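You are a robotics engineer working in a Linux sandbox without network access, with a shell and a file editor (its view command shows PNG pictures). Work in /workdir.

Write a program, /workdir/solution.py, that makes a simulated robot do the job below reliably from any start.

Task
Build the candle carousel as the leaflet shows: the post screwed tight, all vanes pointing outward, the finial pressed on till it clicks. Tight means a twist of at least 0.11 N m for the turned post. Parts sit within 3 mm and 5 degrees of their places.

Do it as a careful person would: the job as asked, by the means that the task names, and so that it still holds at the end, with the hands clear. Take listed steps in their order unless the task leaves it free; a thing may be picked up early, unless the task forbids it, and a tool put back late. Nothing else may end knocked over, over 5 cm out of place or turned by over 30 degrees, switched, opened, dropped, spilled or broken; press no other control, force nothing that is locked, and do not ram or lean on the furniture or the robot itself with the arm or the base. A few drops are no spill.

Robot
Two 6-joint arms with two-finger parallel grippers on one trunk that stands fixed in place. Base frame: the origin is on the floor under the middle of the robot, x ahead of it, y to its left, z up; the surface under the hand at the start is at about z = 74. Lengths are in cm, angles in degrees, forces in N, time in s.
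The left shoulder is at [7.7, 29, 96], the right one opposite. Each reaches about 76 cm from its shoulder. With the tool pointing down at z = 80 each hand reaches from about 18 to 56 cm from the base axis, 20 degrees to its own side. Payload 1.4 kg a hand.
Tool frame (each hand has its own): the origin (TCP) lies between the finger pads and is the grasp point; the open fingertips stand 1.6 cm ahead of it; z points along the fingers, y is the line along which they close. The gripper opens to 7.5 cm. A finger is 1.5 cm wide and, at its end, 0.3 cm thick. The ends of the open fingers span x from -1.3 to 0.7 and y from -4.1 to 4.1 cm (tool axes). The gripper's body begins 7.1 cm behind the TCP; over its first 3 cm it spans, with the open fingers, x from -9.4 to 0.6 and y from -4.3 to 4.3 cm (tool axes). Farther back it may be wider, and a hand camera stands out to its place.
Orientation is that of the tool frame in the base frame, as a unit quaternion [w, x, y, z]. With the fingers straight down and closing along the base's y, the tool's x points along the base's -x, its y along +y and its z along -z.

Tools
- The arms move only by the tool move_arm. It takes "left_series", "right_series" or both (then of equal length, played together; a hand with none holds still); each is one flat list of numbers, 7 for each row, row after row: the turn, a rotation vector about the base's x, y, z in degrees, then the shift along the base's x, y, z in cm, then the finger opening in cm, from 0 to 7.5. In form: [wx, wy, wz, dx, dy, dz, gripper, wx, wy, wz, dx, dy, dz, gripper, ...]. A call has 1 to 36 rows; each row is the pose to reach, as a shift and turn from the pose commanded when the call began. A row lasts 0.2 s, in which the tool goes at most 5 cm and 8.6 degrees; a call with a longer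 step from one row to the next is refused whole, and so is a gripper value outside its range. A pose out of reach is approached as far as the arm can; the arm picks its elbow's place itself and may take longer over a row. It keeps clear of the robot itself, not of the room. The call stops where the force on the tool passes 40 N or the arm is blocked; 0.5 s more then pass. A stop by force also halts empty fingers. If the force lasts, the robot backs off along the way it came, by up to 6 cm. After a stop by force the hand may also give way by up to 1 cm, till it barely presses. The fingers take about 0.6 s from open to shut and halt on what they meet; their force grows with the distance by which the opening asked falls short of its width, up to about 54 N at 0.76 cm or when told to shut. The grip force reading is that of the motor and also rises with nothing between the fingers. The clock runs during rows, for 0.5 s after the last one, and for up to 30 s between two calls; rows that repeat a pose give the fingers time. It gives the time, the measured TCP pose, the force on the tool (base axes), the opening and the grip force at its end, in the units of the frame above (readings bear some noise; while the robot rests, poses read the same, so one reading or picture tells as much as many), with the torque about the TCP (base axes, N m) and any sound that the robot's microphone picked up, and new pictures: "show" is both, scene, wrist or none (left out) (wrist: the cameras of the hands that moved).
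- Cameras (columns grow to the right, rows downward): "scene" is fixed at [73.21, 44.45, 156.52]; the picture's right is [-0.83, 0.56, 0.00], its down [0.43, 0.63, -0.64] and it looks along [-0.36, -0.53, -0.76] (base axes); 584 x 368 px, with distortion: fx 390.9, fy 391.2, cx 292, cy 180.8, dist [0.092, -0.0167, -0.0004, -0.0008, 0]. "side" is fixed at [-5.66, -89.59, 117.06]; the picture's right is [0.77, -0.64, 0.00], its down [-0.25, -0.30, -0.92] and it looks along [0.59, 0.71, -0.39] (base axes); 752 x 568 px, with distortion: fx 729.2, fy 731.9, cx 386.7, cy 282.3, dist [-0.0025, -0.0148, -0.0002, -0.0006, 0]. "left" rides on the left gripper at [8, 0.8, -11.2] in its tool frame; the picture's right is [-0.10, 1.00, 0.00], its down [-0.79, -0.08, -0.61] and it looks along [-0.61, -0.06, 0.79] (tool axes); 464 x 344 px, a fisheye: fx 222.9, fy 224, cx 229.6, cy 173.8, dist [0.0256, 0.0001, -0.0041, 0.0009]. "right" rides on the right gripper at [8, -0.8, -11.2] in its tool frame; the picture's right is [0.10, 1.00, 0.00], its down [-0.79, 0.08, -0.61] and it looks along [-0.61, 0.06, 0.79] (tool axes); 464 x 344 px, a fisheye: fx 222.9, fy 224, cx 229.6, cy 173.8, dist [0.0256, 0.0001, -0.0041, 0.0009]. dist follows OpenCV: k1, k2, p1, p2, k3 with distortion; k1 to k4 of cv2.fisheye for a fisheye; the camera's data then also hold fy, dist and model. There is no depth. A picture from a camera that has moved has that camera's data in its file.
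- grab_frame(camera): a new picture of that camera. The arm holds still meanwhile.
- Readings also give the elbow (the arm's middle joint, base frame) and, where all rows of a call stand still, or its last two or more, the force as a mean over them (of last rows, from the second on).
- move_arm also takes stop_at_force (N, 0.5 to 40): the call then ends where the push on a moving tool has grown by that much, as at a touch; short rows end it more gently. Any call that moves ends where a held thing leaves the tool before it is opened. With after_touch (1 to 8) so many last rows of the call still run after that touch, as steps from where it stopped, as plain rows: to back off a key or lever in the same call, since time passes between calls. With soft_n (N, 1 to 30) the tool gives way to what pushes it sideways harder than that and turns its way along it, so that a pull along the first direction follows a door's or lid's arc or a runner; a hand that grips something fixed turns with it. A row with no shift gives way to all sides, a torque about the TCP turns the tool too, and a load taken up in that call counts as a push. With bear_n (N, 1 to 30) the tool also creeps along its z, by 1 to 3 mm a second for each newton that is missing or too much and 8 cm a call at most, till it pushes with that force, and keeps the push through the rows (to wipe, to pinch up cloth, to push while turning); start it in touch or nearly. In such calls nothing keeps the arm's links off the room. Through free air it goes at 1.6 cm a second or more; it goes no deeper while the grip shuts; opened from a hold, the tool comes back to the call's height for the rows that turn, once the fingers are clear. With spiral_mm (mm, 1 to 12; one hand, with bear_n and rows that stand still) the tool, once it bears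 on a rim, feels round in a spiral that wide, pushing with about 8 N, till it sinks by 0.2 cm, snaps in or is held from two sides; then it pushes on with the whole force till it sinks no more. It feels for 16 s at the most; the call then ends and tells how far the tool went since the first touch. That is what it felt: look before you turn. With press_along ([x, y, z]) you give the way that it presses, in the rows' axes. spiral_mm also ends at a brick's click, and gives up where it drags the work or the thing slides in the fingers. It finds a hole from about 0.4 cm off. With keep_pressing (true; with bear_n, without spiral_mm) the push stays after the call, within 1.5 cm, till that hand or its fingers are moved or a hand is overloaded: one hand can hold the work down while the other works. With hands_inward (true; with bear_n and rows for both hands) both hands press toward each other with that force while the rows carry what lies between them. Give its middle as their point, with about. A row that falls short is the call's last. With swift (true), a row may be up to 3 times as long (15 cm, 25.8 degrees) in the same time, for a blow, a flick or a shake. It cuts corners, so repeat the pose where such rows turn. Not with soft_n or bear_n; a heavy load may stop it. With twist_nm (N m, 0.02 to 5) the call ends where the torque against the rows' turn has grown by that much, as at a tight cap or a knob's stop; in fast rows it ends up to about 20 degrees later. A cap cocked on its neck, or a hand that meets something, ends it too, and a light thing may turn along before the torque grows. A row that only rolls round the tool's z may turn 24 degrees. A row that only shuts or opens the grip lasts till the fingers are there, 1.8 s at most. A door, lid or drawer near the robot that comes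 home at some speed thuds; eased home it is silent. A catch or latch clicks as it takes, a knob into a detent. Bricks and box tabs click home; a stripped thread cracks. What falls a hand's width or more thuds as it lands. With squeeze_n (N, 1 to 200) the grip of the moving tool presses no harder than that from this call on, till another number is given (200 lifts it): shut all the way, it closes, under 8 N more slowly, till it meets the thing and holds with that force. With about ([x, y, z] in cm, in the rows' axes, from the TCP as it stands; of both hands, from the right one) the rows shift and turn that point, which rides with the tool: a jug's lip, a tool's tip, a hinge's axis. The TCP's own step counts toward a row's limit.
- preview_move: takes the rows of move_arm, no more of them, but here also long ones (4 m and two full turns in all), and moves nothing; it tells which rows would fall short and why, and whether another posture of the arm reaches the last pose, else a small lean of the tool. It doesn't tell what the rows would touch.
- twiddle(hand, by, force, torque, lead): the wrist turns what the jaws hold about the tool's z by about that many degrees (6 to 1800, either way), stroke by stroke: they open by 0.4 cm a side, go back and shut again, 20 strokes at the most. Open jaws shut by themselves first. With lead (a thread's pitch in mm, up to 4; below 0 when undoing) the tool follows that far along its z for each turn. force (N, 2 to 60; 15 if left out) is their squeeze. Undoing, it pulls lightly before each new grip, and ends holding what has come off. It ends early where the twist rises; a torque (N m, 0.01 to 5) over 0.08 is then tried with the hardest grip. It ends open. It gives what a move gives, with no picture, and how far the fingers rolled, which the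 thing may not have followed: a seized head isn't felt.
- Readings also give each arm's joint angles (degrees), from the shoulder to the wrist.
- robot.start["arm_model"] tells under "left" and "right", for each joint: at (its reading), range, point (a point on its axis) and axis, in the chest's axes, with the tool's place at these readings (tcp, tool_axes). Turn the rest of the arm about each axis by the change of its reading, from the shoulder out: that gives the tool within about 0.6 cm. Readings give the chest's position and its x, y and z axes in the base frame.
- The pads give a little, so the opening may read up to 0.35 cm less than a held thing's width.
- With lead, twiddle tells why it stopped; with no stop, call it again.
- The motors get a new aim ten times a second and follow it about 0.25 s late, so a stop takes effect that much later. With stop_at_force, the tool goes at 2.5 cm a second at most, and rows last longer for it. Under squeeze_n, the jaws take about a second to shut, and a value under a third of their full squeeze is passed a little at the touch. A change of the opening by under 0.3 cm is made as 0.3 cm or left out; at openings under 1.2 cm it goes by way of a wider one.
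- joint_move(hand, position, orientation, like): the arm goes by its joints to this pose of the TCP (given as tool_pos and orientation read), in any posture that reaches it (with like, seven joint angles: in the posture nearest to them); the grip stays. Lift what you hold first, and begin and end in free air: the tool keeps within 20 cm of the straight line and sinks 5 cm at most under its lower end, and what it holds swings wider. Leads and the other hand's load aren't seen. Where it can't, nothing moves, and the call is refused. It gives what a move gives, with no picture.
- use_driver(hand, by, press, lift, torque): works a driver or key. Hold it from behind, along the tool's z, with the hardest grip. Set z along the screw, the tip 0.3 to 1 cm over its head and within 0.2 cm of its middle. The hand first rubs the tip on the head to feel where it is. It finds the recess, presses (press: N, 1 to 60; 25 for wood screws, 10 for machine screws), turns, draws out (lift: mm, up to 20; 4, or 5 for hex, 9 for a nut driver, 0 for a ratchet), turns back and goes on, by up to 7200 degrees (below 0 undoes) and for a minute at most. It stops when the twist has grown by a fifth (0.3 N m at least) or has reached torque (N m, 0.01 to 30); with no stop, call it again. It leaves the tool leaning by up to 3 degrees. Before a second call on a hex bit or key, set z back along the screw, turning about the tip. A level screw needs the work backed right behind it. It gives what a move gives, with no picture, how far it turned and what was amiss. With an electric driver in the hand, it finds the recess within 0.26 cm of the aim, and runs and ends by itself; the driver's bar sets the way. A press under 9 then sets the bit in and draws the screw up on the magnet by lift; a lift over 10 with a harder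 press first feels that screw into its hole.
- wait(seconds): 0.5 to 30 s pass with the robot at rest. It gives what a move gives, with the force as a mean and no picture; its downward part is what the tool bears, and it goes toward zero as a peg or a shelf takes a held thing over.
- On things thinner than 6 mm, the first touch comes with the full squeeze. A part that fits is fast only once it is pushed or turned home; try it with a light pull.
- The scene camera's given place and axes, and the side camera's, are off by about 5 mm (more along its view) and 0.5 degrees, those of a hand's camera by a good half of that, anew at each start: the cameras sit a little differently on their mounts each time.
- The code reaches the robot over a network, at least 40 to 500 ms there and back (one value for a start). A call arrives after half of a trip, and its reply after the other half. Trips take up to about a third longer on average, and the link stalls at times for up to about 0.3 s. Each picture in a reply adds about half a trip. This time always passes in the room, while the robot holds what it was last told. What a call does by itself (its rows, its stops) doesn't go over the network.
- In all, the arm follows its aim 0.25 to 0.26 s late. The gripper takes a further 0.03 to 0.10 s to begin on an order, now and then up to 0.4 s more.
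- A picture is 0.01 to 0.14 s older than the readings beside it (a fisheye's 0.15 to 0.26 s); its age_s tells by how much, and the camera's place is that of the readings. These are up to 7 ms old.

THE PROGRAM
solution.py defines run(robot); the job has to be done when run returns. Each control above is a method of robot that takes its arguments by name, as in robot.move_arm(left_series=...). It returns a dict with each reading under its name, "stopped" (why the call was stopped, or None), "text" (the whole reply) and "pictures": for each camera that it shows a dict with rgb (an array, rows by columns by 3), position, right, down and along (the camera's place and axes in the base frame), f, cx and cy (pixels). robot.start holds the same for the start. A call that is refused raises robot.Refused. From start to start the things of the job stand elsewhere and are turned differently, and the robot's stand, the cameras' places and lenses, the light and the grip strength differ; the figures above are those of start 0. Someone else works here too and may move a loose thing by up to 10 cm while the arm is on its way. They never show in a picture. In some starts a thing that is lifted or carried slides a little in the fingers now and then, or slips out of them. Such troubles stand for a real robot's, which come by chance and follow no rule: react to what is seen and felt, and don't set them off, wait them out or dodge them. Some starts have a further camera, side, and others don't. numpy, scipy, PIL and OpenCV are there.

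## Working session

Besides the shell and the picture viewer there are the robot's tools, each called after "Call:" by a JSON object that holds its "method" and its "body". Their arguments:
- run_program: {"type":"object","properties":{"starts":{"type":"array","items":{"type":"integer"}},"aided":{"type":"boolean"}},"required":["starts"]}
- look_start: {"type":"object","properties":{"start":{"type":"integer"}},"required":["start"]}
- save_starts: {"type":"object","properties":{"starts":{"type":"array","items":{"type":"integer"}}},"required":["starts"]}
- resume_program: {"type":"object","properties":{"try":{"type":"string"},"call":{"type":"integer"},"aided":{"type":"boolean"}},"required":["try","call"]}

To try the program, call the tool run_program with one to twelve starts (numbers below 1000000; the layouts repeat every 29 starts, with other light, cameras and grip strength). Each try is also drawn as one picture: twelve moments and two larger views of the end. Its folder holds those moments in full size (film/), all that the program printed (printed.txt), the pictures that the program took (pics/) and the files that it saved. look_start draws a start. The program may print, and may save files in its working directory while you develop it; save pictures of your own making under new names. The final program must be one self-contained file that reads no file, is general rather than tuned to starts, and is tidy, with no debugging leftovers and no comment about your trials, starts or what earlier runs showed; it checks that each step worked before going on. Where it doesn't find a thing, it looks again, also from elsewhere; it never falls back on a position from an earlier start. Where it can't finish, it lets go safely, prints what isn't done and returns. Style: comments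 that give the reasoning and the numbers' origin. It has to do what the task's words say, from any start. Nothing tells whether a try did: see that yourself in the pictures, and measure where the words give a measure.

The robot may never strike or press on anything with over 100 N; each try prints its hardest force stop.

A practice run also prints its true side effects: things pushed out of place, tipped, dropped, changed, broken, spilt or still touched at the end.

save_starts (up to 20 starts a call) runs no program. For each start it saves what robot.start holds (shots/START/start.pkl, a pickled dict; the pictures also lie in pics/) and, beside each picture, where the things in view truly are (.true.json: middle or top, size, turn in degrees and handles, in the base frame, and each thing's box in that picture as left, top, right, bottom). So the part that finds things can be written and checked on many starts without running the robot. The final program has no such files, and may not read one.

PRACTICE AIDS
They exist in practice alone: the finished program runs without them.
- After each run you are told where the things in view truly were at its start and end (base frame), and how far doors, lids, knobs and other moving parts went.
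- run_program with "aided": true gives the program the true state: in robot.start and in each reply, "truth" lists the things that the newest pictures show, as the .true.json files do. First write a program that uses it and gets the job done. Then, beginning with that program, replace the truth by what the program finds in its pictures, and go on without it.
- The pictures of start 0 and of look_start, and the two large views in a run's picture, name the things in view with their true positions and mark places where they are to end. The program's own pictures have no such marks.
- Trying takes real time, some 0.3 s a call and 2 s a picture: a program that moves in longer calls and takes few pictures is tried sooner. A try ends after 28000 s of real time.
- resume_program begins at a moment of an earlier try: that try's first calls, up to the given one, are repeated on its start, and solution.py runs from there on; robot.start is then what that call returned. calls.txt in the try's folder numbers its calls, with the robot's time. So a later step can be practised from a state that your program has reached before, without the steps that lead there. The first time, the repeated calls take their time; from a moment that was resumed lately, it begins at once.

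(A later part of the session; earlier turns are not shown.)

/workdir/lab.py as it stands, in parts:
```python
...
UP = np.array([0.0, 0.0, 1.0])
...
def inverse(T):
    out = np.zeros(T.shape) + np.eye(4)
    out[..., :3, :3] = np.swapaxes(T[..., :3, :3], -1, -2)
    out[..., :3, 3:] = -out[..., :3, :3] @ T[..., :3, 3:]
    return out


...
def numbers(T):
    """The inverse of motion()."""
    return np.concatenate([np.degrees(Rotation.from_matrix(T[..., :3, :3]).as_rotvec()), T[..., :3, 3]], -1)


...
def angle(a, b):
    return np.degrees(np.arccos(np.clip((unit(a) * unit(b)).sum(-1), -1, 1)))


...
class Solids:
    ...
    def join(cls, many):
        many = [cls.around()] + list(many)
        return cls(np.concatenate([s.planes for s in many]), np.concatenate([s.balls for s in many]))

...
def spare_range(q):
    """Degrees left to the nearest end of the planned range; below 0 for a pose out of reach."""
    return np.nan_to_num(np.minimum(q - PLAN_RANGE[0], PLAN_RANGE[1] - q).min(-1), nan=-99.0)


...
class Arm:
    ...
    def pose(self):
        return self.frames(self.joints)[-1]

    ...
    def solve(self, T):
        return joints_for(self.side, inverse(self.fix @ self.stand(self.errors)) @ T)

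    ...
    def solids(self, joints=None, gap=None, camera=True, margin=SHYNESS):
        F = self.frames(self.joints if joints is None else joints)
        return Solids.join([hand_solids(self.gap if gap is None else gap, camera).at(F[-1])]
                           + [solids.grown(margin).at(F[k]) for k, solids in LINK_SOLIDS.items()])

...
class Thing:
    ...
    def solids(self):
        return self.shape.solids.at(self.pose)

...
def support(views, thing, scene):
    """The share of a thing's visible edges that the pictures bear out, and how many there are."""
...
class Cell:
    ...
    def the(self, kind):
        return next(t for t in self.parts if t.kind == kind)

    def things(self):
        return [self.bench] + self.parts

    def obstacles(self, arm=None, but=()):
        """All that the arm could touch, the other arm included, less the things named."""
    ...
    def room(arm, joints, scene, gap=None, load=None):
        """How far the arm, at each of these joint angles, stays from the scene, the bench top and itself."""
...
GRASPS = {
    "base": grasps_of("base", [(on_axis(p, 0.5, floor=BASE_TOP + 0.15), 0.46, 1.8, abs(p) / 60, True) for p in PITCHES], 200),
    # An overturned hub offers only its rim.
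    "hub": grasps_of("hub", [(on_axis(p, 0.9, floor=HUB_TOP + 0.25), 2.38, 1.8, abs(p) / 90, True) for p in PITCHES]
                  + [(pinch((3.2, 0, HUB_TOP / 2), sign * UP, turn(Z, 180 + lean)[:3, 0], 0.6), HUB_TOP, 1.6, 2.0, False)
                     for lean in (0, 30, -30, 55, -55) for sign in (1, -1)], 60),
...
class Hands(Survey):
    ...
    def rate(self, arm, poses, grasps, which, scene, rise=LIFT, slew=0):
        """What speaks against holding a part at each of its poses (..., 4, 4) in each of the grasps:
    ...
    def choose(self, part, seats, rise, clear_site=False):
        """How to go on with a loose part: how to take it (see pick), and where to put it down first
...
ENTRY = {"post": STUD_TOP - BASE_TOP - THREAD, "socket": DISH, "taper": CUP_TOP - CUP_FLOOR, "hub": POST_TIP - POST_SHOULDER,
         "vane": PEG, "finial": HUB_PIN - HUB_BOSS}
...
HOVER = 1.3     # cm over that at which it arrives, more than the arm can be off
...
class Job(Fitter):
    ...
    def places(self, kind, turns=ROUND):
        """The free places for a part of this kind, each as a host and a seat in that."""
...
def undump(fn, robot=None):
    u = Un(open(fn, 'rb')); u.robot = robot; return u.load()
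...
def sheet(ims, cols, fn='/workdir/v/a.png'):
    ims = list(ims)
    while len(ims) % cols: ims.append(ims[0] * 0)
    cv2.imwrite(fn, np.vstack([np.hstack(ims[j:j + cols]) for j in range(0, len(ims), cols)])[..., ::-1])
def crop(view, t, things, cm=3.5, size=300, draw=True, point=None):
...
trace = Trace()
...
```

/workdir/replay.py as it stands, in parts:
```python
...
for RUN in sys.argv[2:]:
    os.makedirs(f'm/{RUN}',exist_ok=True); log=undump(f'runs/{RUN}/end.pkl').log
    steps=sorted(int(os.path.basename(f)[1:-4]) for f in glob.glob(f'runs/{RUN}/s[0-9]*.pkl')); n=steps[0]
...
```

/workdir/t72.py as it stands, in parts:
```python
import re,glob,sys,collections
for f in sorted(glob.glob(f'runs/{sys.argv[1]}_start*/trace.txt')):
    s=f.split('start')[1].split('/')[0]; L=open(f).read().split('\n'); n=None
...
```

Call:
{"method": "run_program", "body": {"starts": [92,93,94,96,102,103,105,106,107,108,109,110], "aided": true}}

```text
start 92: the program ran to its end; ended at 2030 s after 1105 calls; force stops 0; side effects: none; picture: runs/041_start92/film.png
truly, at the start (base frame, cm): round carousel base middle [42.8, -12.8, 75.5], turned -89.0 degrees; brass candle socket middle [47.8, 0.7, 75.6], turned 93.0 degrees; small red taper middle [50.4, 28.8, 78.0], turned -90.0 degrees; brass candle socket middle [49.1, 37.3, 75.6], turned 27.0 degrees; small red taper middle [50.4, 21.6, 78.0], turned -90.0 degrees; brass candle socket middle [57.6, -4.6, 75.6], turned 90.0 degrees; small red taper middle [50.4, 14.4, 78.0], turned -90.0 degrees; brass candle socket middle [34.9, 8.7, 75.6], turned 36.0 degrees; small red taper middle [50.4, 7.2, 78.0], turned -90.0 degrees; vane hub middle [60.8, 4.5, 76.4], turned -19.0 degrees; wooden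 vane middle [34.4, -45.7, 75.3], turned -155.0 degrees; wooden vane middle [45.2, -31.7, 76.4], turned 0.0 degrees; wooden vane middle [45.2, -36.9, 76.4], turned 0.0 degrees; wooden vane middle [65.3, -17.0, 75.3], turned -12.0 degrees; wooden vane middle [70.7, -35.6, 75.3], turned -83.0 degrees; wooden vane middle [51.0, -54.7, 75.3], turned -79.0 degrees
truly, at the end (base frame, cm): round carousel base middle [40.5, -7.7, 75.5], turned -97.0 degrees; brass candle socket middle [34.9, -12.1, 76.3], turned -121.0 degrees; small red taper middle [36.1, -2.0, 79.6], turned -127.0 degrees; brass candle socket middle [46.2, -3.2, 76.3], turned -33.0 degrees; small red taper middle [34.9, -12.1, 79.6], turned 113.0 degrees; brass candle socket middle [36.1, -2.0, 76.3], turned 33.0 degrees; small red taper middle [46.2, -3.1, 79.6], turned -119.0 degrees; brass candle socket middle [45.0, -13.3, 76.3], turned 71.0 degrees; small red taper middle [45.0, -13.3, 79.6], turned -82.0 degrees; vane hub middle [40.5, -7.6, 92.4], turned 99.0 degrees; wooden vane middle [45.9, -3.2, 92.1], turned 39.0 degrees; wooden vane middle [34.0, -5.1, 92.1], turned 159.0 degrees; wooden vane middle [35.1, -12.0, 92.1], turned -141.0 degrees; wooden vane middle [47.0, -10.1, 92.1], turned -21.0 degrees; wooden vane middle [41.6, -14.5, 92.1], turned -81.0 degrees; wooden vane middle [39.4, -0.7, 92.1], turned 99.0 degrees
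Setback: the post can't be brought to its place as it is held
Setback: the post can't be brought to its place as it is held
Setback: the post can't be brought to its place as it is held
Setback: the post can't be brought to its place as it is held
Setback: the post can't be brought to its place as it is held
END None calls 1104 cpu 187

start 93: the program ran to its end; ended at 1909 s after 1026 calls; force stops 0; side effects: none; picture: runs/041_start93/film.png
truly, at the start (base frame, cm): round carousel base middle [55.4, -6.2, 75.5], turned 171.0 degrees; brass candle socket middle [36.5, 33.2, 75.6], turned -140.0 degrees; small red taper middle [50.4, 28.8, 78.0], turned -90.0 degrees; brass candle socket middle [33.7, 21.1, 75.6], turned -49.0 degrees; small red taper middle [50.4, 21.6, 78.0], turned -90.0 degrees; brass candle socket middle [35.9, 13.6, 75.6], turned 141.0 degrees; small red taper middle [50.4, 14.4, 78.0], turned -90.0 degrees; brass candle socket middle [34.7, 5.4, 75.6], turned -84.0 degrees; small red taper middle [50.4, 7.2, 78.0], turned -90.0 degrees; vane hub middle [60.7, -27.8, 76.4], turned 2.0 degrees; wooden vane middle [35.3, -22.5, 75.3], turned -166.0 degrees; wooden vane middle [48.8, -27.0, 75.3], turned 130.0 degrees; wooden vane middle [34.1, -41.8, 75.3], turned -119.0 degrees; wooden vane middle [35.7, -5.7, 75.3], turned 58.0 degrees; wooden vane middle [38.9, -58.4, 75.3], turned 115.0 degrees; wooden vane middle [50.0, -45.7, 75.3], turned 64.0 degrees
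truly, at the end (base frame, cm): round carousel base middle [40.0, -6.4, 75.5], turned 179.0 degrees; brass candle socket middle [45.2, -1.4, 76.3], turned 150.0 degrees; small red taper middle [35.0, -1.3, 79.6], turned -121.0 degrees; brass candle socket middle [35.0, -1.3, 76.3], turned -65.0 degrees; small red taper middle [34.9, -11.4, 79.6], turned 119.0 degrees; brass candle socket middle [45.0, -11.6, 76.3], turned -179.0 degrees; small red taper middle [45.0, -11.6, 79.6], turned -46.0 degrees; brass candle socket middle [34.9, -11.4, 76.3], turned -106.0 degrees; small red taper middle [45.1, -1.4, 79.5], turned -141.0 degrees; vane hub middle [40.0, -6.4, 92.4], turned -144.0 degrees; wooden vane middle [33.6, -3.6, 92.1], turned 156.0 degrees; wooden vane middle [39.2, 0.5, 92.1], turned 96.0 degrees; wooden vane middle [40.7, -13.3, 92.1], turned -84.0 degrees; wooden vane middle [45.6, -2.3, 92.1], turned 36.0 degrees; wooden vane middle [46.3, -9.1, 92.1], turned -24.0 degrees; wooden vane middle [34.4, -10.5, 92.1], turned -144.0 degrees
Setback: the vane can't be brought to its place as it is held
Setback: the vane is not where it was
Setback: the vane is not where it was
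END None calls 1025 cpu 186

start 94: the program ran to its end; ended at 2329 s after 1116 calls; force stops 0; side effects: none; picture: runs/041_start94/film.png
truly, at the start (base frame, cm): round carousel base middle [50.3, -11.6, 75.5], turned -93.0 degrees; brass candle socket middle [45.8, 41.4, 75.6], turned -12.0 degrees; small red taper middle [45.4, 28.8, 78.0], turned -90.0 degrees; brass candle socket middle [29.6, 16.9, 75.6], turned -45.0 degrees; small red taper middle [45.4, 21.6, 78.0], turned -90.0 degrees; brass candle socket middle [53.6, 28.7, 75.6], turned -42.0 degrees; small red taper middle [45.4, 14.4, 78.0], turned -90.0 degrees; brass candle socket middle [41.4, 2.6, 75.6], turned 55.0 degrees; small red taper middle [45.4, 7.2, 78.0], turned -90.0 degrees; vane hub middle [57.5, -34.7, 76.4], turned -60.0 degrees; wooden vane middle [32.9, 6.2, 75.3], turned 72.0 degrees; wooden vane middle [46.6, -31.7, 75.3], turned -82.0 degrees; wooden vane middle [29.2, -39.0, 75.3], turned -91.0 degrees; wooden vane middle [32.3, -18.1, 75.3], turned -118.0 degrees; wooden vane middle [47.0, -65.0, 75.3], turned -56.0 degrees; wooden vane middle [47.7, -55.9, 75.3], turned -170.0 degrees
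truly, at the end (base frame, cm): round carousel base middle [35.1, -6.3, 75.5], turned -80.0 degrees; brass candle socket middle [29.2, -2.2, 76.3], turned 103.0 degrees; small red taper middle [29.2, -2.2, 79.6], turned 43.0 degrees; brass candle socket middle [39.2, -0.3, 76.3], turned -73.0 degrees; small red taper middle [39.2, -0.3, 79.6], turned -140.0 degrees; brass candle socket middle [31.0, -12.1, 76.3], turned 177.0 degrees; small red taper middle [31.0, -12.1, 79.6], turned -34.0 degrees; brass candle socket middle [41.0, -10.4, 76.3], turned -140.0 degrees; small red taper middle [41.0, -10.4, 79.6], turned -98.0 degrees; vane hub middle [35.1, -6.2, 92.4], turned 119.0 degrees; wooden vane middle [28.1, -6.1, 92.1], turned 179.0 degrees; wooden vane middle [42.0, -6.4, 92.1], turned -1.0 degrees; wooden vane middle [31.7, -0.1, 92.1], turned 119.0 degrees; wooden vane middle [31.4, -12.2, 92.1], turned -121.0 degrees; wooden vane middle [38.7, -0.3, 92.1], turned 59.0 degrees; wooden vane middle [38.4, -12.4, 92.1], turned -61.0 degrees
Setback: the left arm can't reach that far
Setback: the post is not where it was
Setback: the post is not where it was
Setback: the post is not where it was
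Setback: the post is not where it was
END None calls 1115 cpu 203

start 96: the program ran to its end; ended at 2145 s after 1074 calls; force stops 0; side effects: none; picture: runs/041_start96/film.png
truly, at the start (base frame, cm): round carousel base middle [47.5, 4.3, 75.5], turned -93.0 degrees; brass candle socket middle [57.4, 43.0, 75.6], turned 86.0 degrees; small red taper middle [45.4, 43.8, 78.0], turned -90.0 degrees; brass candle socket middle [29.6, 34.9, 75.6], turned 135.0 degrees; small red taper middle [45.4, 36.6, 78.0], turned -90.0 degrees; brass candle socket middle [65.2, 34.3, 75.6], turned -15.0 degrees; small red taper middle [45.4, 29.4, 78.0], turned -90.0 degrees; brass candle socket middle [51.4, 18.9, 75.6], turned -71.0 degrees; small red taper middle [45.4, 22.2, 78.0], turned -90.0 degrees; vane hub middle [48.6, -28.1, 76.4], turned 0.0 degrees; wooden vane middle [29.9, -10.2, 75.3], turned 70.0 degrees; wooden vane middle [29.0, 0.7, 75.3], turned 142.0 degrees; wooden vane middle [51.7, -11.2, 75.3], turned 171.0 degrees; wooden vane middle [30.7, -22.5, 75.3], turned -97.0 degrees; wooden vane middle [40.7, -48.9, 75.3], turned 159.0 degrees; wooden vane middle [40.2, -37.5, 76.4], turned 0.0 degrees
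truly, at the end (base frame, cm): round carousel base middle [35.4, 3.0, 75.5], turned -115.0 degrees; brass candle socket middle [37.9, -3.7, 76.3], turned 8.0 degrees; small red taper middle [33.0, 9.8, 79.6], turned -145.0 degrees; brass candle socket middle [42.2, 5.5, 76.3], turned 164.0 degrees; small red taper middle [42.2, 5.5, 79.6], turned -115.0 degrees; brass candle socket middle [28.7, 0.6, 76.3], turned 116.0 degrees; small red taper middle [28.7, 0.6, 79.6], turned 82.0 degrees; brass candle socket middle [33.0, 9.8, 76.3], turned -102.0 degrees; small red taper middle [37.9, -3.7, 79.6], turned 87.0 degrees; vane hub middle [35.4, 3.0, 92.4], turned -97.0 degrees; wooden vane middle [29.9, 7.3, 92.1], turned 143.0 degrees; wooden vane middle [36.3, 9.9, 92.1], turned 83.0 degrees; wooden vane middle [41.8, 5.7, 92.1], turned 23.0 degrees; wooden vane middle [29.0, 0.4, 92.1], turned -157.0 degrees; wooden vane middle [40.9, -1.2, 92.1], turned -37.0 degrees; wooden vane middle [34.4, -3.8, 92.1], turned -97.0 degrees
Setback: the vane is not where it was
END None calls 1073 cpu 177

start 102: the program ran to its end; ended at 3364 s after 1778 calls; force stops 0; side effects: none; picture: runs/041_start102/film.png
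truly, at the start (base frame, cm): round carousel base middle [70.4, 2.0, 75.5], turned 115.0 degrees; brass candle socket middle [34.5, 11.1, 75.6], turned 60.0 degrees; small red taper middle [50.4, 28.8, 78.0], turned -90.0 degrees; brass candle socket middle [37.3, 17.7, 75.6], turned 167.0 degrees; small red taper middle [50.4, 21.6, 78.0], turned -90.0 degrees; brass candle socket middle [35.2, 31.1, 75.6], turned -149.0 degrees; small red taper middle [50.4, 14.4, 78.0], turned -90.0 degrees; brass candle socket middle [57.4, -14.5, 75.6], turned 84.0 degrees; small red taper middle [50.4, 7.2, 78.0], turned -90.0 degrees; vane hub middle [60.8, -39.4, 76.4], turned 8.0 degrees; wooden vane middle [38.9, -22.7, 75.3], turned -162.0 degrees; wooden vane middle [53.5, -27.7, 75.3], turned -155.0 degrees; wooden vane middle [40.1, -2.2, 75.3], turned -164.0 degrees; wooden vane middle [44.6, -47.4, 75.8], turned 118.0 degrees; wooden vane middle [33.6, -43.7, 75.3], turned 64.0 degrees; wooden vane middle [52.6, -63.3, 75.3], turned -70.0 degrees
truly, at the end (base frame, cm): round carousel base middle [40.7, -6.9, 75.5], turned 92.0 degrees; brass candle socket middle [35.8, -12.1, 76.3], turned 32.0 degrees; small red taper middle [45.6, -1.6, 79.6], turned -116.0 degrees; brass candle socket middle [35.5, -1.9, 76.3], turned -144.0 degrees; small red taper middle [35.5, -1.9, 79.6], turned -132.0 degrees; brass candle socket middle [45.6, -1.6, 76.3], turned 136.0 degrees; small red taper middle [35.8, -12.0, 79.6], turned -43.0 degrees; brass candle socket middle [45.9, -11.8, 76.3], turned 102.0 degrees; small red taper middle [45.9, -11.7, 79.6], turned -88.0 degrees; vane hub middle [40.6, -6.9, 92.4], turned -130.0 degrees; wooden vane middle [47.5,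 -8.1, 92.1], turned -10.0 degrees; wooden vane middle [36.2, -12.2, 92.1], turned -130.0 degrees; wooden vane middle [43.0, -13.4, 92.1], turned -70.0 degrees; wooden vane middle [45.1, -1.5, 92.1], turned 50.0 degrees; wooden vane middle [38.2, -0.4, 92.1], turned 110.0 degrees; wooden vane middle [33.8, -5.7, 92.1], turned 170.0 degrees
Setback: the vane did not find its hole
Setback: the vane is not where it was
Setback: the vane did not find its hole
Setback: the finial lies otherwise than it seemed
Setback: the finial lies otherwise than it seemed
Setback: the finial lies otherwise than it seemed
Setback: the finial lies otherwise than it seemed
END None calls 1777 cpu 233

start 103: the program ran to its end; ended at 1875 s after 1020 calls; force stops 0; side effects: none; picture: runs/041_start103/film.png
truly, at the start (base frame, cm): round carousel base middle [54.0, -5.7, 75.5], turned -90.0 degrees; brass candle socket middle [64.5, 13.8, 75.6], turned -5.0 degrees; small red taper middle [50.4, 33.8, 78.0], turned -90.0 degrees; brass candle socket middle [33.2, 29.4, 75.6], turned -10.0 degrees; small red taper middle [50.4, 26.6, 78.0], turned -90.0 degrees; brass candle socket middle [65.5, 39.8, 75.6], turned -31.0 degrees; small red taper middle [50.4, 19.4, 78.0], turned -90.0 degrees; brass candle socket middle [34.8, 9.8, 75.6], turned 138.0 degrees; small red taper middle [50.4, 12.2, 78.0], turned -90.0 degrees; vane hub middle [60.3, -21.3, 76.4], turned 89.0 degrees; wooden vane middle [61.5, -31.0, 75.3], turned -8.0 degrees; wooden vane middle [34.9, -3.9, 75.3], turned 88.0 degrees; wooden vane middle [34.4, -17.1, 75.3], turned 52.0 degrees; wooden vane middle [51.0, -43.9, 75.3], turned -163.0 degrees; wooden vane middle [63.5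, -42.5, 75.3], turned -70.0 degrees; wooden vane middle [49.5, -54.6, 75.3], turned 43.0 degrees
truly, at the end (base frame, cm): round carousel base middle [40.4, -6.2, 75.5], turned -83.0 degrees; brass candle socket middle [46.0, -10.7, 76.3], turned 45.0 degrees; small red taper middle [35.9, -11.9, 79.6], turned 6.0 degrees; brass candle socket middle [34.7, -1.8, 76.3], turned -20.0 degrees; small red taper middle [34.7, -1.9, 79.6], turned -82.0 degrees; brass candle socket middle [44.8, -0.6, 76.3], turned -106.0 degrees; small red taper middle [44.8, -0.6, 79.6], turned -124.0 degrees; brass candle socket middle [35.9, -12.0, 76.3], turned 106.0 degrees; small red taper middle [46.0, -10.7, 79.6], turned -156.0 degrees; vane hub middle [40.3, -6.2, 92.4], turned -73.0 degrees; wooden vane middle [42.4, -12.8, 92.1], turned -73.0 degrees; wooden vane middle [45.1, -1.1, 92.1], turned 47.0 degrees; wooden vane middle [33.6, -4.6, 92.1], turned 167.0 degrees; wooden vane middle [35.6, -11.3, 92.1], turned -133.0 degrees; wooden vane middle [47.1, -7.7, 92.1], turned -13.0 degrees; wooden vane middle [38.3, 0.4, 92.1], turned 107.0 degrees
Setback: no way was found to take the socket
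Setback: the finial lies otherwise than it seemed
END None calls 1019 cpu 143

start 105: the program ran to its end; ended at 2287 s after 1219 calls; force stops 0; side effects: none; picture: runs/041_start105/film.png
truly, at the start (base frame, cm): round carousel base middle [56.7, -16.6, 75.5], turned -93.0 degrees; brass candle socket middle [32.6, 32.7, 75.6], turned -41.0 degrees; small red taper middle [50.4, 23.8, 78.0], turned -90.0 degrees; brass candle socket middle [42.6, 32.1, 75.6], turned -78.0 degrees; small red taper middle [50.4, 16.6, 78.0], turned -90.0 degrees; brass candle socket middle [38.3, -5.8, 75.6], turned -27.0 degrees; small red taper middle [50.4, 9.4, 78.0], turned -90.0 degrees; brass candle socket middle [62.7, 7.6, 75.6], turned -113.0 degrees; small red taper middle [50.4, 2.2, 78.0], turned -90.0 degrees; vane hub middle [35.1, -20.4, 76.4], turned 156.0 degrees; wooden vane middle [49.8, -57.6, 75.3], turned -69.0 degrees; wooden vane middle [47.5, -69.5, 75.3], turned -58.0 degrees; wooden vane middle [37.3, -44.7, 75.8], turned -38.0 degrees; wooden vane middle [57.4, -53.4, 75.3], turned 120.0 degrees; wooden vane middle [61.2, -40.3, 75.3], turned -146.0 degrees; wooden vane middle [47.9, -44.8, 75.3], turned 51.0 degrees
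truly, at the end (base frame, cm): round carousel base middle [40.6, -11.0, 75.5], turned -54.0 degrees; brass candle socket middle [39.5, -18.1, 76.3], turned -46.0 degrees; small red taper middle [41.7, -3.9, 79.6], turned -127.0 degrees; brass candle socket middle [33.5, -10.0, 76.3], turned 60.0 degrees; small red taper middle [33.5, -10.0, 79.6], turned -83.0 degrees; brass candle socket middle [47.7, -12.1, 76.3], turned -38.0 degrees; small red taper middle [47.8, -12.0, 79.6], turned -24.0 degrees; brass candle socket middle [41.7, -3.9, 76.3], turned -128.0 degrees; small red taper middle [39.5, -18.1, 79.6], turned -98.0 degrees; vane hub middle [40.6, -11.0, 92.4], turned 38.0 degrees; wooden vane middle [35.1, -15.2, 92.1], turned -142.0 degrees; wooden vane middle [34.2, -8.4, 92.1], turned 158.0 degrees; wooden vane middle [41.5, -17.9, 92.1], turned -82.0 degrees; wooden vane middle [39.6, -4.1, 92.1], turned 98.0 degrees; wooden vane middle [46.1, -6.7, 92.1], turned 38.0 degrees; wooden vane middle [47.1, -13.6, 92.1], turned -22.0 degrees
Setback: the left arm was stopped: stopped in row 32 (left hand): the held thing left the tool; the commanded pose is now the measured one
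Setback: the vane did not find its hole
Setback: no way was found to take the vane
Setback: the vane is not where it was
Setback: the base is not where it was
END None calls 1218 cpu 215

start 106: the program ran to its end; ended at 1837 s after 931 calls; force stops 0; side effects: none; picture: runs/041_start106/film.png
truly, at the start (base frame, cm): round carousel base middle [44.5, -3.5, 75.5], turned 94.0 degrees; brass candle socket middle [38.6, 44.8, 75.6], turned 31.0 degrees; small red taper middle [40.4, 33.8, 78.0], turned -90.0 degrees; brass candle socket middle [51.4, 23.5, 75.6], turned 136.0 degrees; small red taper middle [40.4, 26.6, 78.0], turned -90.0 degrees; brass candle socket middle [25.2, 25.5, 75.6], turned 18.0 degrees; small red taper middle [40.4, 19.4, 78.0], turned -90.0 degrees; brass candle socket middle [26.7, 9.0, 75.6], turned -15.0 degrees; small red taper middle [40.4, 12.2, 78.0], turned -90.0 degrees; vane hub middle [50.9, -35.6, 76.4], turned -93.0 degrees; wooden vane middle [40.3, -17.5, 75.3], turned -22.0 degrees; wooden vane middle [26.1, -15.5, 75.3], turned 157.0 degrees; wooden vane middle [26.2, -2.4, 75.3], turned 20.0 degrees; wooden vane middle [27.1, -25.9, 75.3], turned -103.0 degrees; wooden vane middle [53.2, -22.5, 75.3], turned -13.0 degrees; wooden vane middle [34.3, -54.0, 75.3], turned 145.0 degrees
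truly, at the end (base frame, cm): round carousel base middle [32.3, -4.2, 75.5], turned 98.0 degrees; brass candle socket middle [26.6, 0.2, 76.3], turned -57.0 degrees; small red taper middle [36.6, 1.6, 79.6], turned -157.0 degrees; brass candle socket middle [27.9, -9.9, 76.3], turned -29.0 degrees; small red taper middle [26.6, 0.2, 79.6], turned -127.0 degrees; brass candle socket middle [38.0, -8.5, 76.3], turned 29.0 degrees; small red taper middle [27.9, -9.9, 79.6], turned 52.0 degrees; brass candle socket middle [36.7, 1.6, 76.3], turned -42.0 degrees; small red taper middle [38.0, -8.5, 79.6], turned -99.0 degrees; vane hub middle [32.3, -4.2, 92.4], turned 52.0 degrees; wooden vane middle [25.4, -3.3, 92.1], turned 172.0 degrees; wooden vane middle [36.5, 1.3, 92.1], turned 52.0 degrees; wooden vane middle [28.0, -9.7, 92.1], turned -128.0 degrees; wooden vane middle [34.9, -10.6, 92.1], turned -68.0 degrees; wooden vane middle [29.6, 2.3, 92.1], turned 112.0 degrees; wooden vane middle [39.2, -5.1, 92.1], turned -8.0 degrees
END None calls 930 cpu 122

start 107: the program ran to its end; ended at 2227 s after 1071 calls; force stops 0; side effects: none; picture: runs/041_start107/film.png
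truly, at the start (base frame, cm): round carousel base middle [47.4, -4.4, 75.5], turned -98.0 degrees; brass candle socket middle [66.3, 27.7, 75.6], turned 168.0 degrees; small red taper middle [50.4, 33.8, 78.0], turned -90.0 degrees; brass candle socket middle [69.4, 7.0, 75.6], turned -34.0 degrees; small red taper middle [50.4, 26.6, 78.0], turned -90.0 degrees; brass candle socket middle [32.4, -2.5, 75.6], turned 59.0 degrees; small red taper middle [50.4, 19.4, 78.0], turned -90.0 degrees; brass candle socket middle [58.4, 25.0, 75.6], turned 118.0 degrees; small red taper middle [50.4, 12.2, 78.0], turned -90.0 degrees; vane hub middle [61.3, -27.3, 76.4], turned 13.0 degrees; wooden vane middle [63.0, -42.4, 75.3], turned -113.0 degrees; wooden vane middle [45.2, -26.7, 76.4], turned 0.0 degrees; wooden vane middle [48.9, -31.6, 75.3], turned 9.0 degrees; wooden vane middle [46.7, -47.3, 75.3], turned -119.0 degrees; wooden vane middle [34.3, -27.5, 75.3], turned 105.0 degrees; wooden vane middle [34.5, -48.2, 75.3], turned -178.0 degrees
truly, at the end (base frame, cm): round carousel base middle [39.9, -6.5, 75.5], turned -97.0 degrees; brass candle socket middle [45.6, -2.0, 76.3], turned 139.0 degrees; small red taper middle [45.6, -2.0, 79.6], turned -128.0 degrees; brass candle socket middle [34.3, -10.8, 76.3], turned -38.0 degrees; small red taper middle [35.6, -0.7, 79.6], turned -127.0 degrees; brass candle socket middle [44.3, -12.1, 76.3], turned 84.0 degrees; small red taper middle [34.3, -10.8, 79.6], turned 112.0 degrees; brass candle socket middle [35.6, -0.7, 76.3], turned 84.0 degrees; small red taper middle [44.3, -12.1, 79.6], turned -8.0 degrees; vane hub middle [40.0, -6.5, 92.4], turned 176.0 degrees; wooden vane middle [43.1, -12.7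, 92.1], turned -64.0 degrees; wooden vane middle [33.1, -6.0, 92.1], turned 176.0 degrees; wooden vane middle [36.9, -0.2, 92.1], turned 116.0 degrees; wooden vane middle [36.2, -12.3, 92.1], turned -124.0 degrees; wooden vane middle [43.8, -0.7, 92.1], turned 56.0 degrees; wooden vane middle [46.9, -6.9, 92.1], turned -4.0 degrees
Setback: the socket lies otherwise than it seemed
END None calls 1070 cpu 192

start 108: the program ran to its end; ended at 2154 s after 1049 calls; force stops 0; side effects: none; picture: runs/041_start108/film.png
truly, at the start (base frame, cm): round carousel base middle [48.4, -11.0, 75.5], turned -90.0 degrees; brass candle socket middle [42.2, 35.4, 75.6], turned -52.0 degrees; small red taper middle [45.4, 28.8, 78.0], turned -90.0 degrees; brass candle socket middle [30.7, 0.2, 75.6], turned 148.0 degrees; small red taper middle [45.4, 21.6, 78.0], turned -90.0 degrees; brass candle socket middle [62.9, -3.6, 75.6], turned 59.0 degrees; small red taper middle [45.4, 14.4, 78.0], turned -90.0 degrees; brass candle socket middle [31.3, -18.6, 75.6], turned 177.0 degrees; small red taper middle [45.4, 7.2, 78.0], turned -90.0 degrees; vane hub middle [51.8, -30.3, 76.4], turned -33.0 degrees; wooden vane middle [54.9, -55.5, 75.3], turned -5.0 degrees; wooden vane middle [31.2, -11.4, 75.3], turned 167.0 degrees; wooden vane middle [40.3, -53.7, 75.3], turned 93.0 degrees; wooden vane middle [45.1, -70.3, 75.3], turned -156.0 degrees; wooden vane middle [28.5, -26.1, 75.3], turned 42.0 degrees; wooden vane middle [53.0, -42.3, 75.3], turned -52.0 degrees
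truly, at the end (base frame, cm): round carousel base middle [35.5, -5.9, 75.5], turned -81.0 degrees; brass candle socket middle [39.7, 0.0, 76.3], turned -118.0 degrees; small red taper middle [39.7, 0.0, 79.6], turned -156.0 degrees; brass candle socket middle [29.7, -1.7, 76.3], turned -48.0 degrees; small red taper middle [31.1, -11.7, 79.6], turned 113.0 degrees; brass candle socket middle [41.3, -10.2, 76.3], turned 121.0 degrees; small red taper middle [41.3, -10.2, 79.6], turned -36.0 degrees; brass candle socket middle [31.2, -11.7, 76.3], turned 171.0 degrees; small red taper middle [29.7, -1.7, 79.6], turned 53.0 degrees; vane hub middle [35.4, -5.8, 92.4], turned 114.0 degrees; wooden vane middle [31.3, -11.4, 92.1], turned -126.0 degrees; wooden vane middle [39.6, -0.3, 92.1], turned 54.0 degrees; wooden vane middle [32.7, 0.5, 92.1], turned 114.0 degrees; wooden vane middle [42.4, -6.6, 92.1], turned -6.0 degrees; wooden vane middle [38.2, -12.2, 92.1], turned -66.0 degrees; wooden vane middle [28.5, -5.0, 92.1], turned 174.0 degrees
Setback: the left camera found no place to watch from
Setback: the left camera found no place to watch from
Setback: the vane is not where it was
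Setback: the finial lies otherwise than it seemed
END None calls 1048 cpu 168

start 109: the program ran to its end; ended at 2343 s after 1024 calls; force stops 0; side effects: none; picture: runs/041_start109/film.png
truly, at the start (base frame, cm): round carousel base middle [47.9, -13.8, 75.5], turned -97.0 degrees; brass candle socket middle [62.1, 16.2, 75.6], turned -46.0 degrees; small red taper middle [45.4, 23.8, 78.0], turned -90.0 degrees; brass candle socket middle [57.7, 4.9, 75.6], turned -3.0 degrees; small red taper middle [45.4, 16.6, 78.0], turned -90.0 degrees; brass candle socket middle [64.3, -8.7, 75.6], turned -137.0 degrees; small red taper middle [45.4, 9.4, 78.0], turned -90.0 degrees; brass candle socket middle [30.1, 10.5, 75.6], turned -2.0 degrees; small red taper middle [45.4, 2.2, 78.0], turned -90.0 degrees; vane hub middle [59.9, -34.4, 76.4], turned 0.0 degrees; wooden vane middle [30.3, -52.7, 75.3], turned -103.0 degrees; wooden vane middle [30.5, -30.4, 75.3], turned -46.0 degrees; wooden vane middle [29.8, -9.9, 75.3], turned 32.0 degrees; wooden vane middle [59.5, -55.5, 75.3], turned 5.0 degrees; wooden vane middle [41.7, -55.5, 75.3], turned -92.0 degrees; wooden vane middle [59.2, -48.4, 75.3], turned -4.0 degrees
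truly, at the end (base frame, cm): round carousel base middle [35.2, -11.5, 75.5], turned -103.0 degrees; brass candle socket middle [41.3, -7.6, 76.3], turned -79.0 degrees; small red taper middle [31.4, -5.5, 79.6], turned -117.0 degrees; brass candle socket middle [31.4, -5.5, 76.3], turned 9.0 degrees; small red taper middle [39.0, -17.6, 79.6], turned -43.0 degrees; brass candle socket middle [29.1, -15.4, 76.3], turned -83.0 degrees; small red taper middle [41.3, -7.7, 79.6], turned -118.0 degrees; brass candle socket middle [39.0, -17.6, 76.3], turned 19.0 degrees; small red taper middle [29.1, -15.4, 79.6], turned -102.0 degrees; vane hub middle [35.2, -11.5, 92.4], turned 167.0 degrees; wooden vane middle [33.2, -4.8, 92.1], turned 107.0 degrees; wooden vane middle [40.0, -6.4, 92.1], turned 47.0 degrees; wooden vane middle [30.5, -16.5, 92.1], turned -133.0 degrees; wooden vane middle [42.0, -13.0, 92.1], turned -13.0 degrees; wooden vane middle [28.4, -9.9, 92.1], turned 167.0 degrees; wooden vane middle [37.2, -18.1, 92.1], turned -73.0 degrees
Setback: the finial can't be brought to its place as it is held
END None calls 1023 cpu 159

start 110: the program ran to its end; ended at 2361 s after 1319 calls; force stops 0; side effects: none; picture: runs/041_start110/film.png
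truly, at the start (base frame, cm): round carousel base middle [50.1, 5.1, 75.5], turned -20.0 degrees; brass candle socket middle [56.9, 38.9, 75.6], turned -23.0 degrees; small red taper middle [45.4, 43.8, 78.0], turned -90.0 degrees; brass candle socket middle [32.3, 23.5, 75.6], turned -60.0 degrees; small red taper middle [45.4, 36.6, 78.0], turned -90.0 degrees; brass candle socket middle [32.1, 13.8, 75.6], turned -40.0 degrees; small red taper middle [45.4, 29.4, 78.0], turned -90.0 degrees; brass candle socket middle [50.5, 29.4, 75.6], turned 155.0 degrees; small red taper middle [45.4, 22.2, 78.0], turned -90.0 degrees; vane hub middle [55.7, -20.0, 76.4], turned -95.0 degrees; wooden vane middle [40.2, -11.5, 76.4], turned 0.0 degrees; wooden vane middle [29.7, -42.4, 75.3], turned 78.0 degrees; wooden vane middle [29.8, -25.5, 75.3], turned -126.0 degrees; wooden vane middle [31.5, 5.3, 75.3], turned 68.0 degrees; wooden vane middle [31.8, -8.7, 75.3], turned -84.0 degrees; wooden vane middle [40.2, -41.8, 75.3], turned -126.0 degrees
truly, at the end (base frame, cm): round carousel base middle [36.5, 2.5, 75.5], turned -56.0 degrees; brass candle socket middle [43.6, 1.2, 76.3], turned -86.0 degrees; small red taper middle [43.6, 1.2, 79.6], turned -146.0 degrees; brass candle socket middle [37.8, 9.6, 76.3], turned -33.0 degrees; small red taper middle [37.8, 9.6, 79.6], turned -144.0 degrees; brass candle socket middle [29.4, 3.8, 76.3], turned -114.0 degrees; small red taper middle [35.2, -4.5, 79.6], turned 50.0 degrees; brass candle socket middle [35.1, -4.5, 76.3], turned -26.0 degrees; small red taper middle [29.4, 3.8, 79.6], turned 78.0 degrees; vane hub middle [36.5, 2.5, 92.4], turned 163.0 degrees; wooden vane middle [31.4, -2.2, 92.1], turned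 -137.0 degrees; wooden vane middle [29.8, 4.5, 92.1], turned 163.0 degrees; wooden vane middle [43.1, 0.5, 92.1], turned -17.0 degrees; wooden vane middle [41.5, 7.2, 92.1], turned 43.0 degrees; wooden vane middle [34.9, 9.3, 92.1], turned 103.0 degrees; wooden vane middle [38.1, -4.3, 92.1], turned -77.0 degrees
Setback: the socket is not where it was
Setback: the vane did not find its hole
END None calls 1318 cpu 173
```

```bash
cd /workdir
export OMP_NUM_THREADS=1; cat > t103.py <<'EOF'
from lab import *
import glob,sys
ims=[]
for d in sorted(glob.glob(f'runs/{sys.argv[1]}_start*')):
    c=undump(d+'/end.pkl'); f=c.the('finial'); sc=Solids.join(t.solids() for t in c.things())
    v=max(c.views,key=lambda v:support([v],f,sc)[1]*np.sin(np.radians(angle(f.middle-v.pose[:3,3],UP)))**2)
    im=crop(v,f,c.things(),5,250,False,f.pose[:3,3]); cv2.putText(im,d[-3:]+' %.2f'%f.seat[2,3],(3,14),0,.5,(255,255,0),1); ims.append(im)
sheet(ims,6)
EOF
python3 t103.py 041; for d in runs/041_*; do echo -n "$(basename $d) "; grep -B0 "  turn" $d/trace.txt | tail -3 | awk '{printf "%s/%s ", $5,$6}'; grep -c "snap" $d/trace.txt; done; grep -n -B6 "FAILURE" runs/041_start92/trace.txt | cut -c1-170 | head -70
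```

```text
041_start102 0.09/1.73 0.29/1.73 0.4/1.73 1
041_start103 0.16/1.76 0.15/1.76 0.47/1.76 1
041_start105 / 0.1/1.83 0.57/1.83 1
041_start106 / 0.14/1.76 0.34/1.76 1
041_start107 / 0.1/1.78 0.31/1.78 1
041_start108 / 0.17/1.74 0.51/1.74 1
041_start109 0.27/1.77 0.15/1.77 0.44/1.77 1
041_start110 / 0.21/1.61 0.49/1.61 1
041_start92 / 0.08/1.78 0.42/1.78 1
041_start93 0.15/1.74 0.15/1.74 0.53/1.74 1
041_start94 / 0.11/1.78 0.55/1.78 1
041_start96 / 0.15/1.68 0.56/1.68 1
24-[87 375s] STEP 87 cpu 58 fitted 0
25-[87 384s] pick post left 47 0 [66.6 27.1 75.5] 21
26-[89 390s] look post 0.73 [-0.1   0.02 -0.13]
27-[91 391s] look post 0.69 [ 0.01 -0.01  0.07]
28-[94 394s] closed 2.49 [-0.12  0.39 -0.2  -0.06  0.02  0.05]
29-[96 396s] look post 0.74 [-0.38 -0.24 -0.08]
30:[96 396s] FAILURE Failed("the post can't be brought to its place as it is held") best_of < landing < put_down < fetch < fit < step < work
--
37-[113 423s] STEP 113 cpu 64 fitted 0
38-[113 430s] pick post left 47 0 [64.1 18.  75.6] 21
39-[115 433s] look post 0.74 [-0.02  0.05 -0.13]
40-[117 434s] look post 0.62 [ 0.01 -0.03 -0.  ]
41-[121 438s] closed 2.39 [ 0.07  0.47 -0.2   0.08 -0.09  0.07]
42-[123 440s] look post 0.7 [-0.05 -0.03  0.01]
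43:[123 440s] FAILURE Failed("the post can't be brought to its place as it is held") best_of < landing < put_down < fetch < fit < step < work
--
50-[141 469s] STEP 141 cpu 70 fitted 0
51-[141 473s] pick post left 47 0 [63.2 15.1 75.5] 21
52-[143 476s] look post 0.7 [-0.06 -0.03 -0.12]
53-[145 478s] look post 0.72 [0.03 0.03 0.02]
54-[148 481s] closed 2.38 [ 0.19 -0.15  0.24  0.01  0.05 -0.09]
55-[150 483s] look post 0.72 [-0.03  0.01 -0.12]
56:[150 483s] FAILURE Failed("the post can't be brought to its place as it is held") best_of < landing < put_down < fetch < fit < step < work
--
61-[161 500s] STEP 161 cpu 76 fitted 0
62-[161 506s] pick post left 29 0 [41.9 45.2 75.6] 21
63-[163 511s] look post 0.75 [-0.02 -0.03 -0.13]
64-[165 513s] look post 0.76 [-0.    0.    0.05]
65-[168 515s] closed 2.45 [-0.21  0.1  -0.01 -0.02  0.03  0.03]
66-[170 518s] look post 0.69 [-0.04 -0.   -0.05]
67:[170 518s] FAILURE Failed("the post can't be brought to its place as it is held") best_of < landing < put_down < fetch < fit < step < work
--
74-[184 545s] look post 0.64 [-0.07 -0.29 -0.06]
75-[186 547s] guessed post 0.53 32 15
76-[186 547s] look post 0.53 [ 0.01 -0.1   0.04]
77-[191 551s] closed 2.45 [ 0.03  0.06 -0.16  0.03  0.12  0.02]
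78-[193 555s] guessed post 0.45 27 38
79-[193 555s] look post 0.64 [ 0.07  0.41 -0.32]
80:[193 555s] FAILURE Failed("the post can't be brought to its place as it is held") best_of < landing < put_down < fetch < fit < step < work
```

View /workdir/v/a.png

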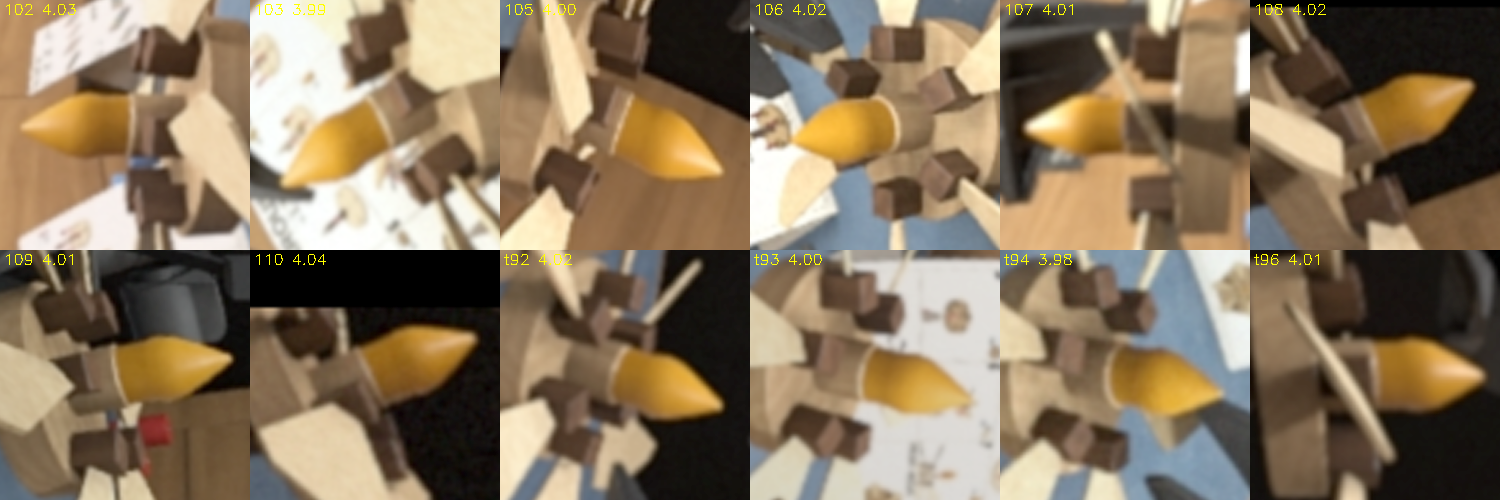

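```bash
cd /workdir && export OMP_NUM_THREADS=1; sed -n 24,100p runs/041_start92/trace.txt | grep -v "look\|closed\|STEP" | cut -c1-120; cat > t104.py <<'EOF'
from lab import *
import lab; lab.trace.__class__.__call__=lambda *a:None
for s,f in ((87,96),(113,123),(141,150),(161,170)):
    c=undump(f'runs/041_start92/s{s}.pkl'); p=c.the('post')
    poses=np.array([h.pose@x for h,x in c.places('post')])
    take,rest=c.choose(p,poses,ENTRY['post']+HOVER); G=GRASPS['post']
    print(s,take[0].name,take[1],len(rest),rest[0][:3,3],angle(rest[0][:3,2],UP))
    d=undump(f'runs/041_start92/f{f}.pkl'); q=d.the('post'); arm=[a for a in d.arms if a.held][0]
    print('  grasp',arm.grasp,numbers(q.in_hand@G.poses[arm.grasp]),'pose of tool in part',G.poses[arm.grasp][:3,2:].T)
    sc=d.obstacles(but=[q])
    print('  plan',d.rate(arm,rest,G,[arm.grasp],sc).ravel().round(1))
    T=rest@inverse(q.in_hand); j=arm.solve(T); print('  spare',spare_range(j).round(0),'plan',spare_range(arm.solve(rest@G.poses[arm.grasp])).round(0))
    ok=spare_range(j)>-3; print('  room',d.room(arm,j[ok],sc,4.4) if ok.any() else None)
EOF
python3 t104.py
```

```text
[87 384s] pick post left 47 0 [66.6 27.1 75.5] 21
[96 396s] FAILURE Failed("the post can't be brought to its place as it is held") best_of < landing < put_down < fetch < 
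[105 413s] inspect [('base', (0.9))]
[105 414s] put post [61.2 25.6 76.1] 95 0
[109 420s] down [ 0.04  0.67 -0.81  0.01 -0.3  -0.23]
[113 430s] pick post left 47 0 [64.1 18.  75.6] 21
[123 440s] FAILURE Failed("the post can't be brought to its place as it is held") best_of < landing < put_down < fetch <
[132 455s] inspect [('base', (0.89))]
[132 456s] put post [57.2 20.8 76.1] 95 0
[137 465s] down [-0.46  0.4  -0.11 -0.07 -0.19 -0.15]
[141 473s] pick post left 47 0 [63.2 15.1 75.5] 21
[150 483s] FAILURE Failed("the post can't be brought to its place as it is held") best_of < landing < put_down < fetch <
[153 487s] put post [35.5 39.9 76.1] 95 0
[157 496s] down [-0.04  0.14  0.22 -0.07  0.08 -0.13]
[161 506s] pick post left 29 0 [41.9 45.2 75.6] 21
[170 518s] FAILURE Failed("the post can't be brought to its place as it is held") best_of < landing < put_down < fetch <
[173 522s] put post [58.7 33.9 76.1] 95 0
[177 532s] down [ 0.24 -0.08 -0.24 -0.15 -0.1   0.03]
[181 539s] pick post left 26 0 [58.8 25.5 75.6] 21
[186 547s] guessed post 0.53 32 15
[193 555s] guessed post 0.45 27 38
[193 555s] FAILURE Failed("the post can't be brought to its place as it is held") best_of < landing < put_down < fetch <
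[196 559s] put post [53.2 45.5 76.1] 95 0
[200 567s] down [-0.1   0.12  0.03  0.03 -0.12  0.04]
[204 574s] pick post left 20 0 [44.9 43.8 75.6] 30
[215 585s] put post [59.  14.2 76.1] 95 0
[219 593s] down [ 0.01  0.32  0.52 -0.13  0.18 -0.03]
[223 600s] pick post left 24 0 [58.6 22.4 75.6] 26
[235 614s] put post [ 48.7 -25.5  74. ] 0 0
87 left 47 2 [59.1  29.43 76.08] 94.99999999998998
  grasp 47 [13.91 -0.17 -6.1   0.16  0.18  0.  ] pose of tool in part [[ 0.94  0.    0.34]
 [-0.7   0.    5.74]]
  plan [1.1 inf]
  spare [-99. -99.] plan [ 10. -99.]
  room None
113 left 47 2 [58.73 30.86 76.08] 94.99999999998998
  grasp 47 [13.76 -0.7  -5.34 -0.19  0.19 -0.04] pose of tool in part [[ 0.94  0.    0.34]
 [-0.7   0.    5.74]]
  plan [0.8 inf]
  spare [-99. -99.] plan [ 13. -99.]
  room None
141 left 47 2 [59.06 29.43 76.08] 94.99999999998998
  grasp 47 [13.8   0.02 -5.21 -0.05  0.19  0.12] pose of tool in part [[ 0.94  0.    0.34]
 [-0.7   0.    5.74]]
  plan [0.9 inf]
  spare [-99. -99.] plan [ 12. -99.]
  room None
161 left 29 2 [60.34 29.83 76.08] 94.99999999998998
  grasp 29 [14.96  0.1   2.93  0.    0.19 -0.  ] pose of tool in part [[ 0.98  0.   -0.17]
 [-0.74  0.    6.13]]
  plan [0.6 inf]
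  spare [-99. -99.] plan [ 13. -99.]
  room None
```

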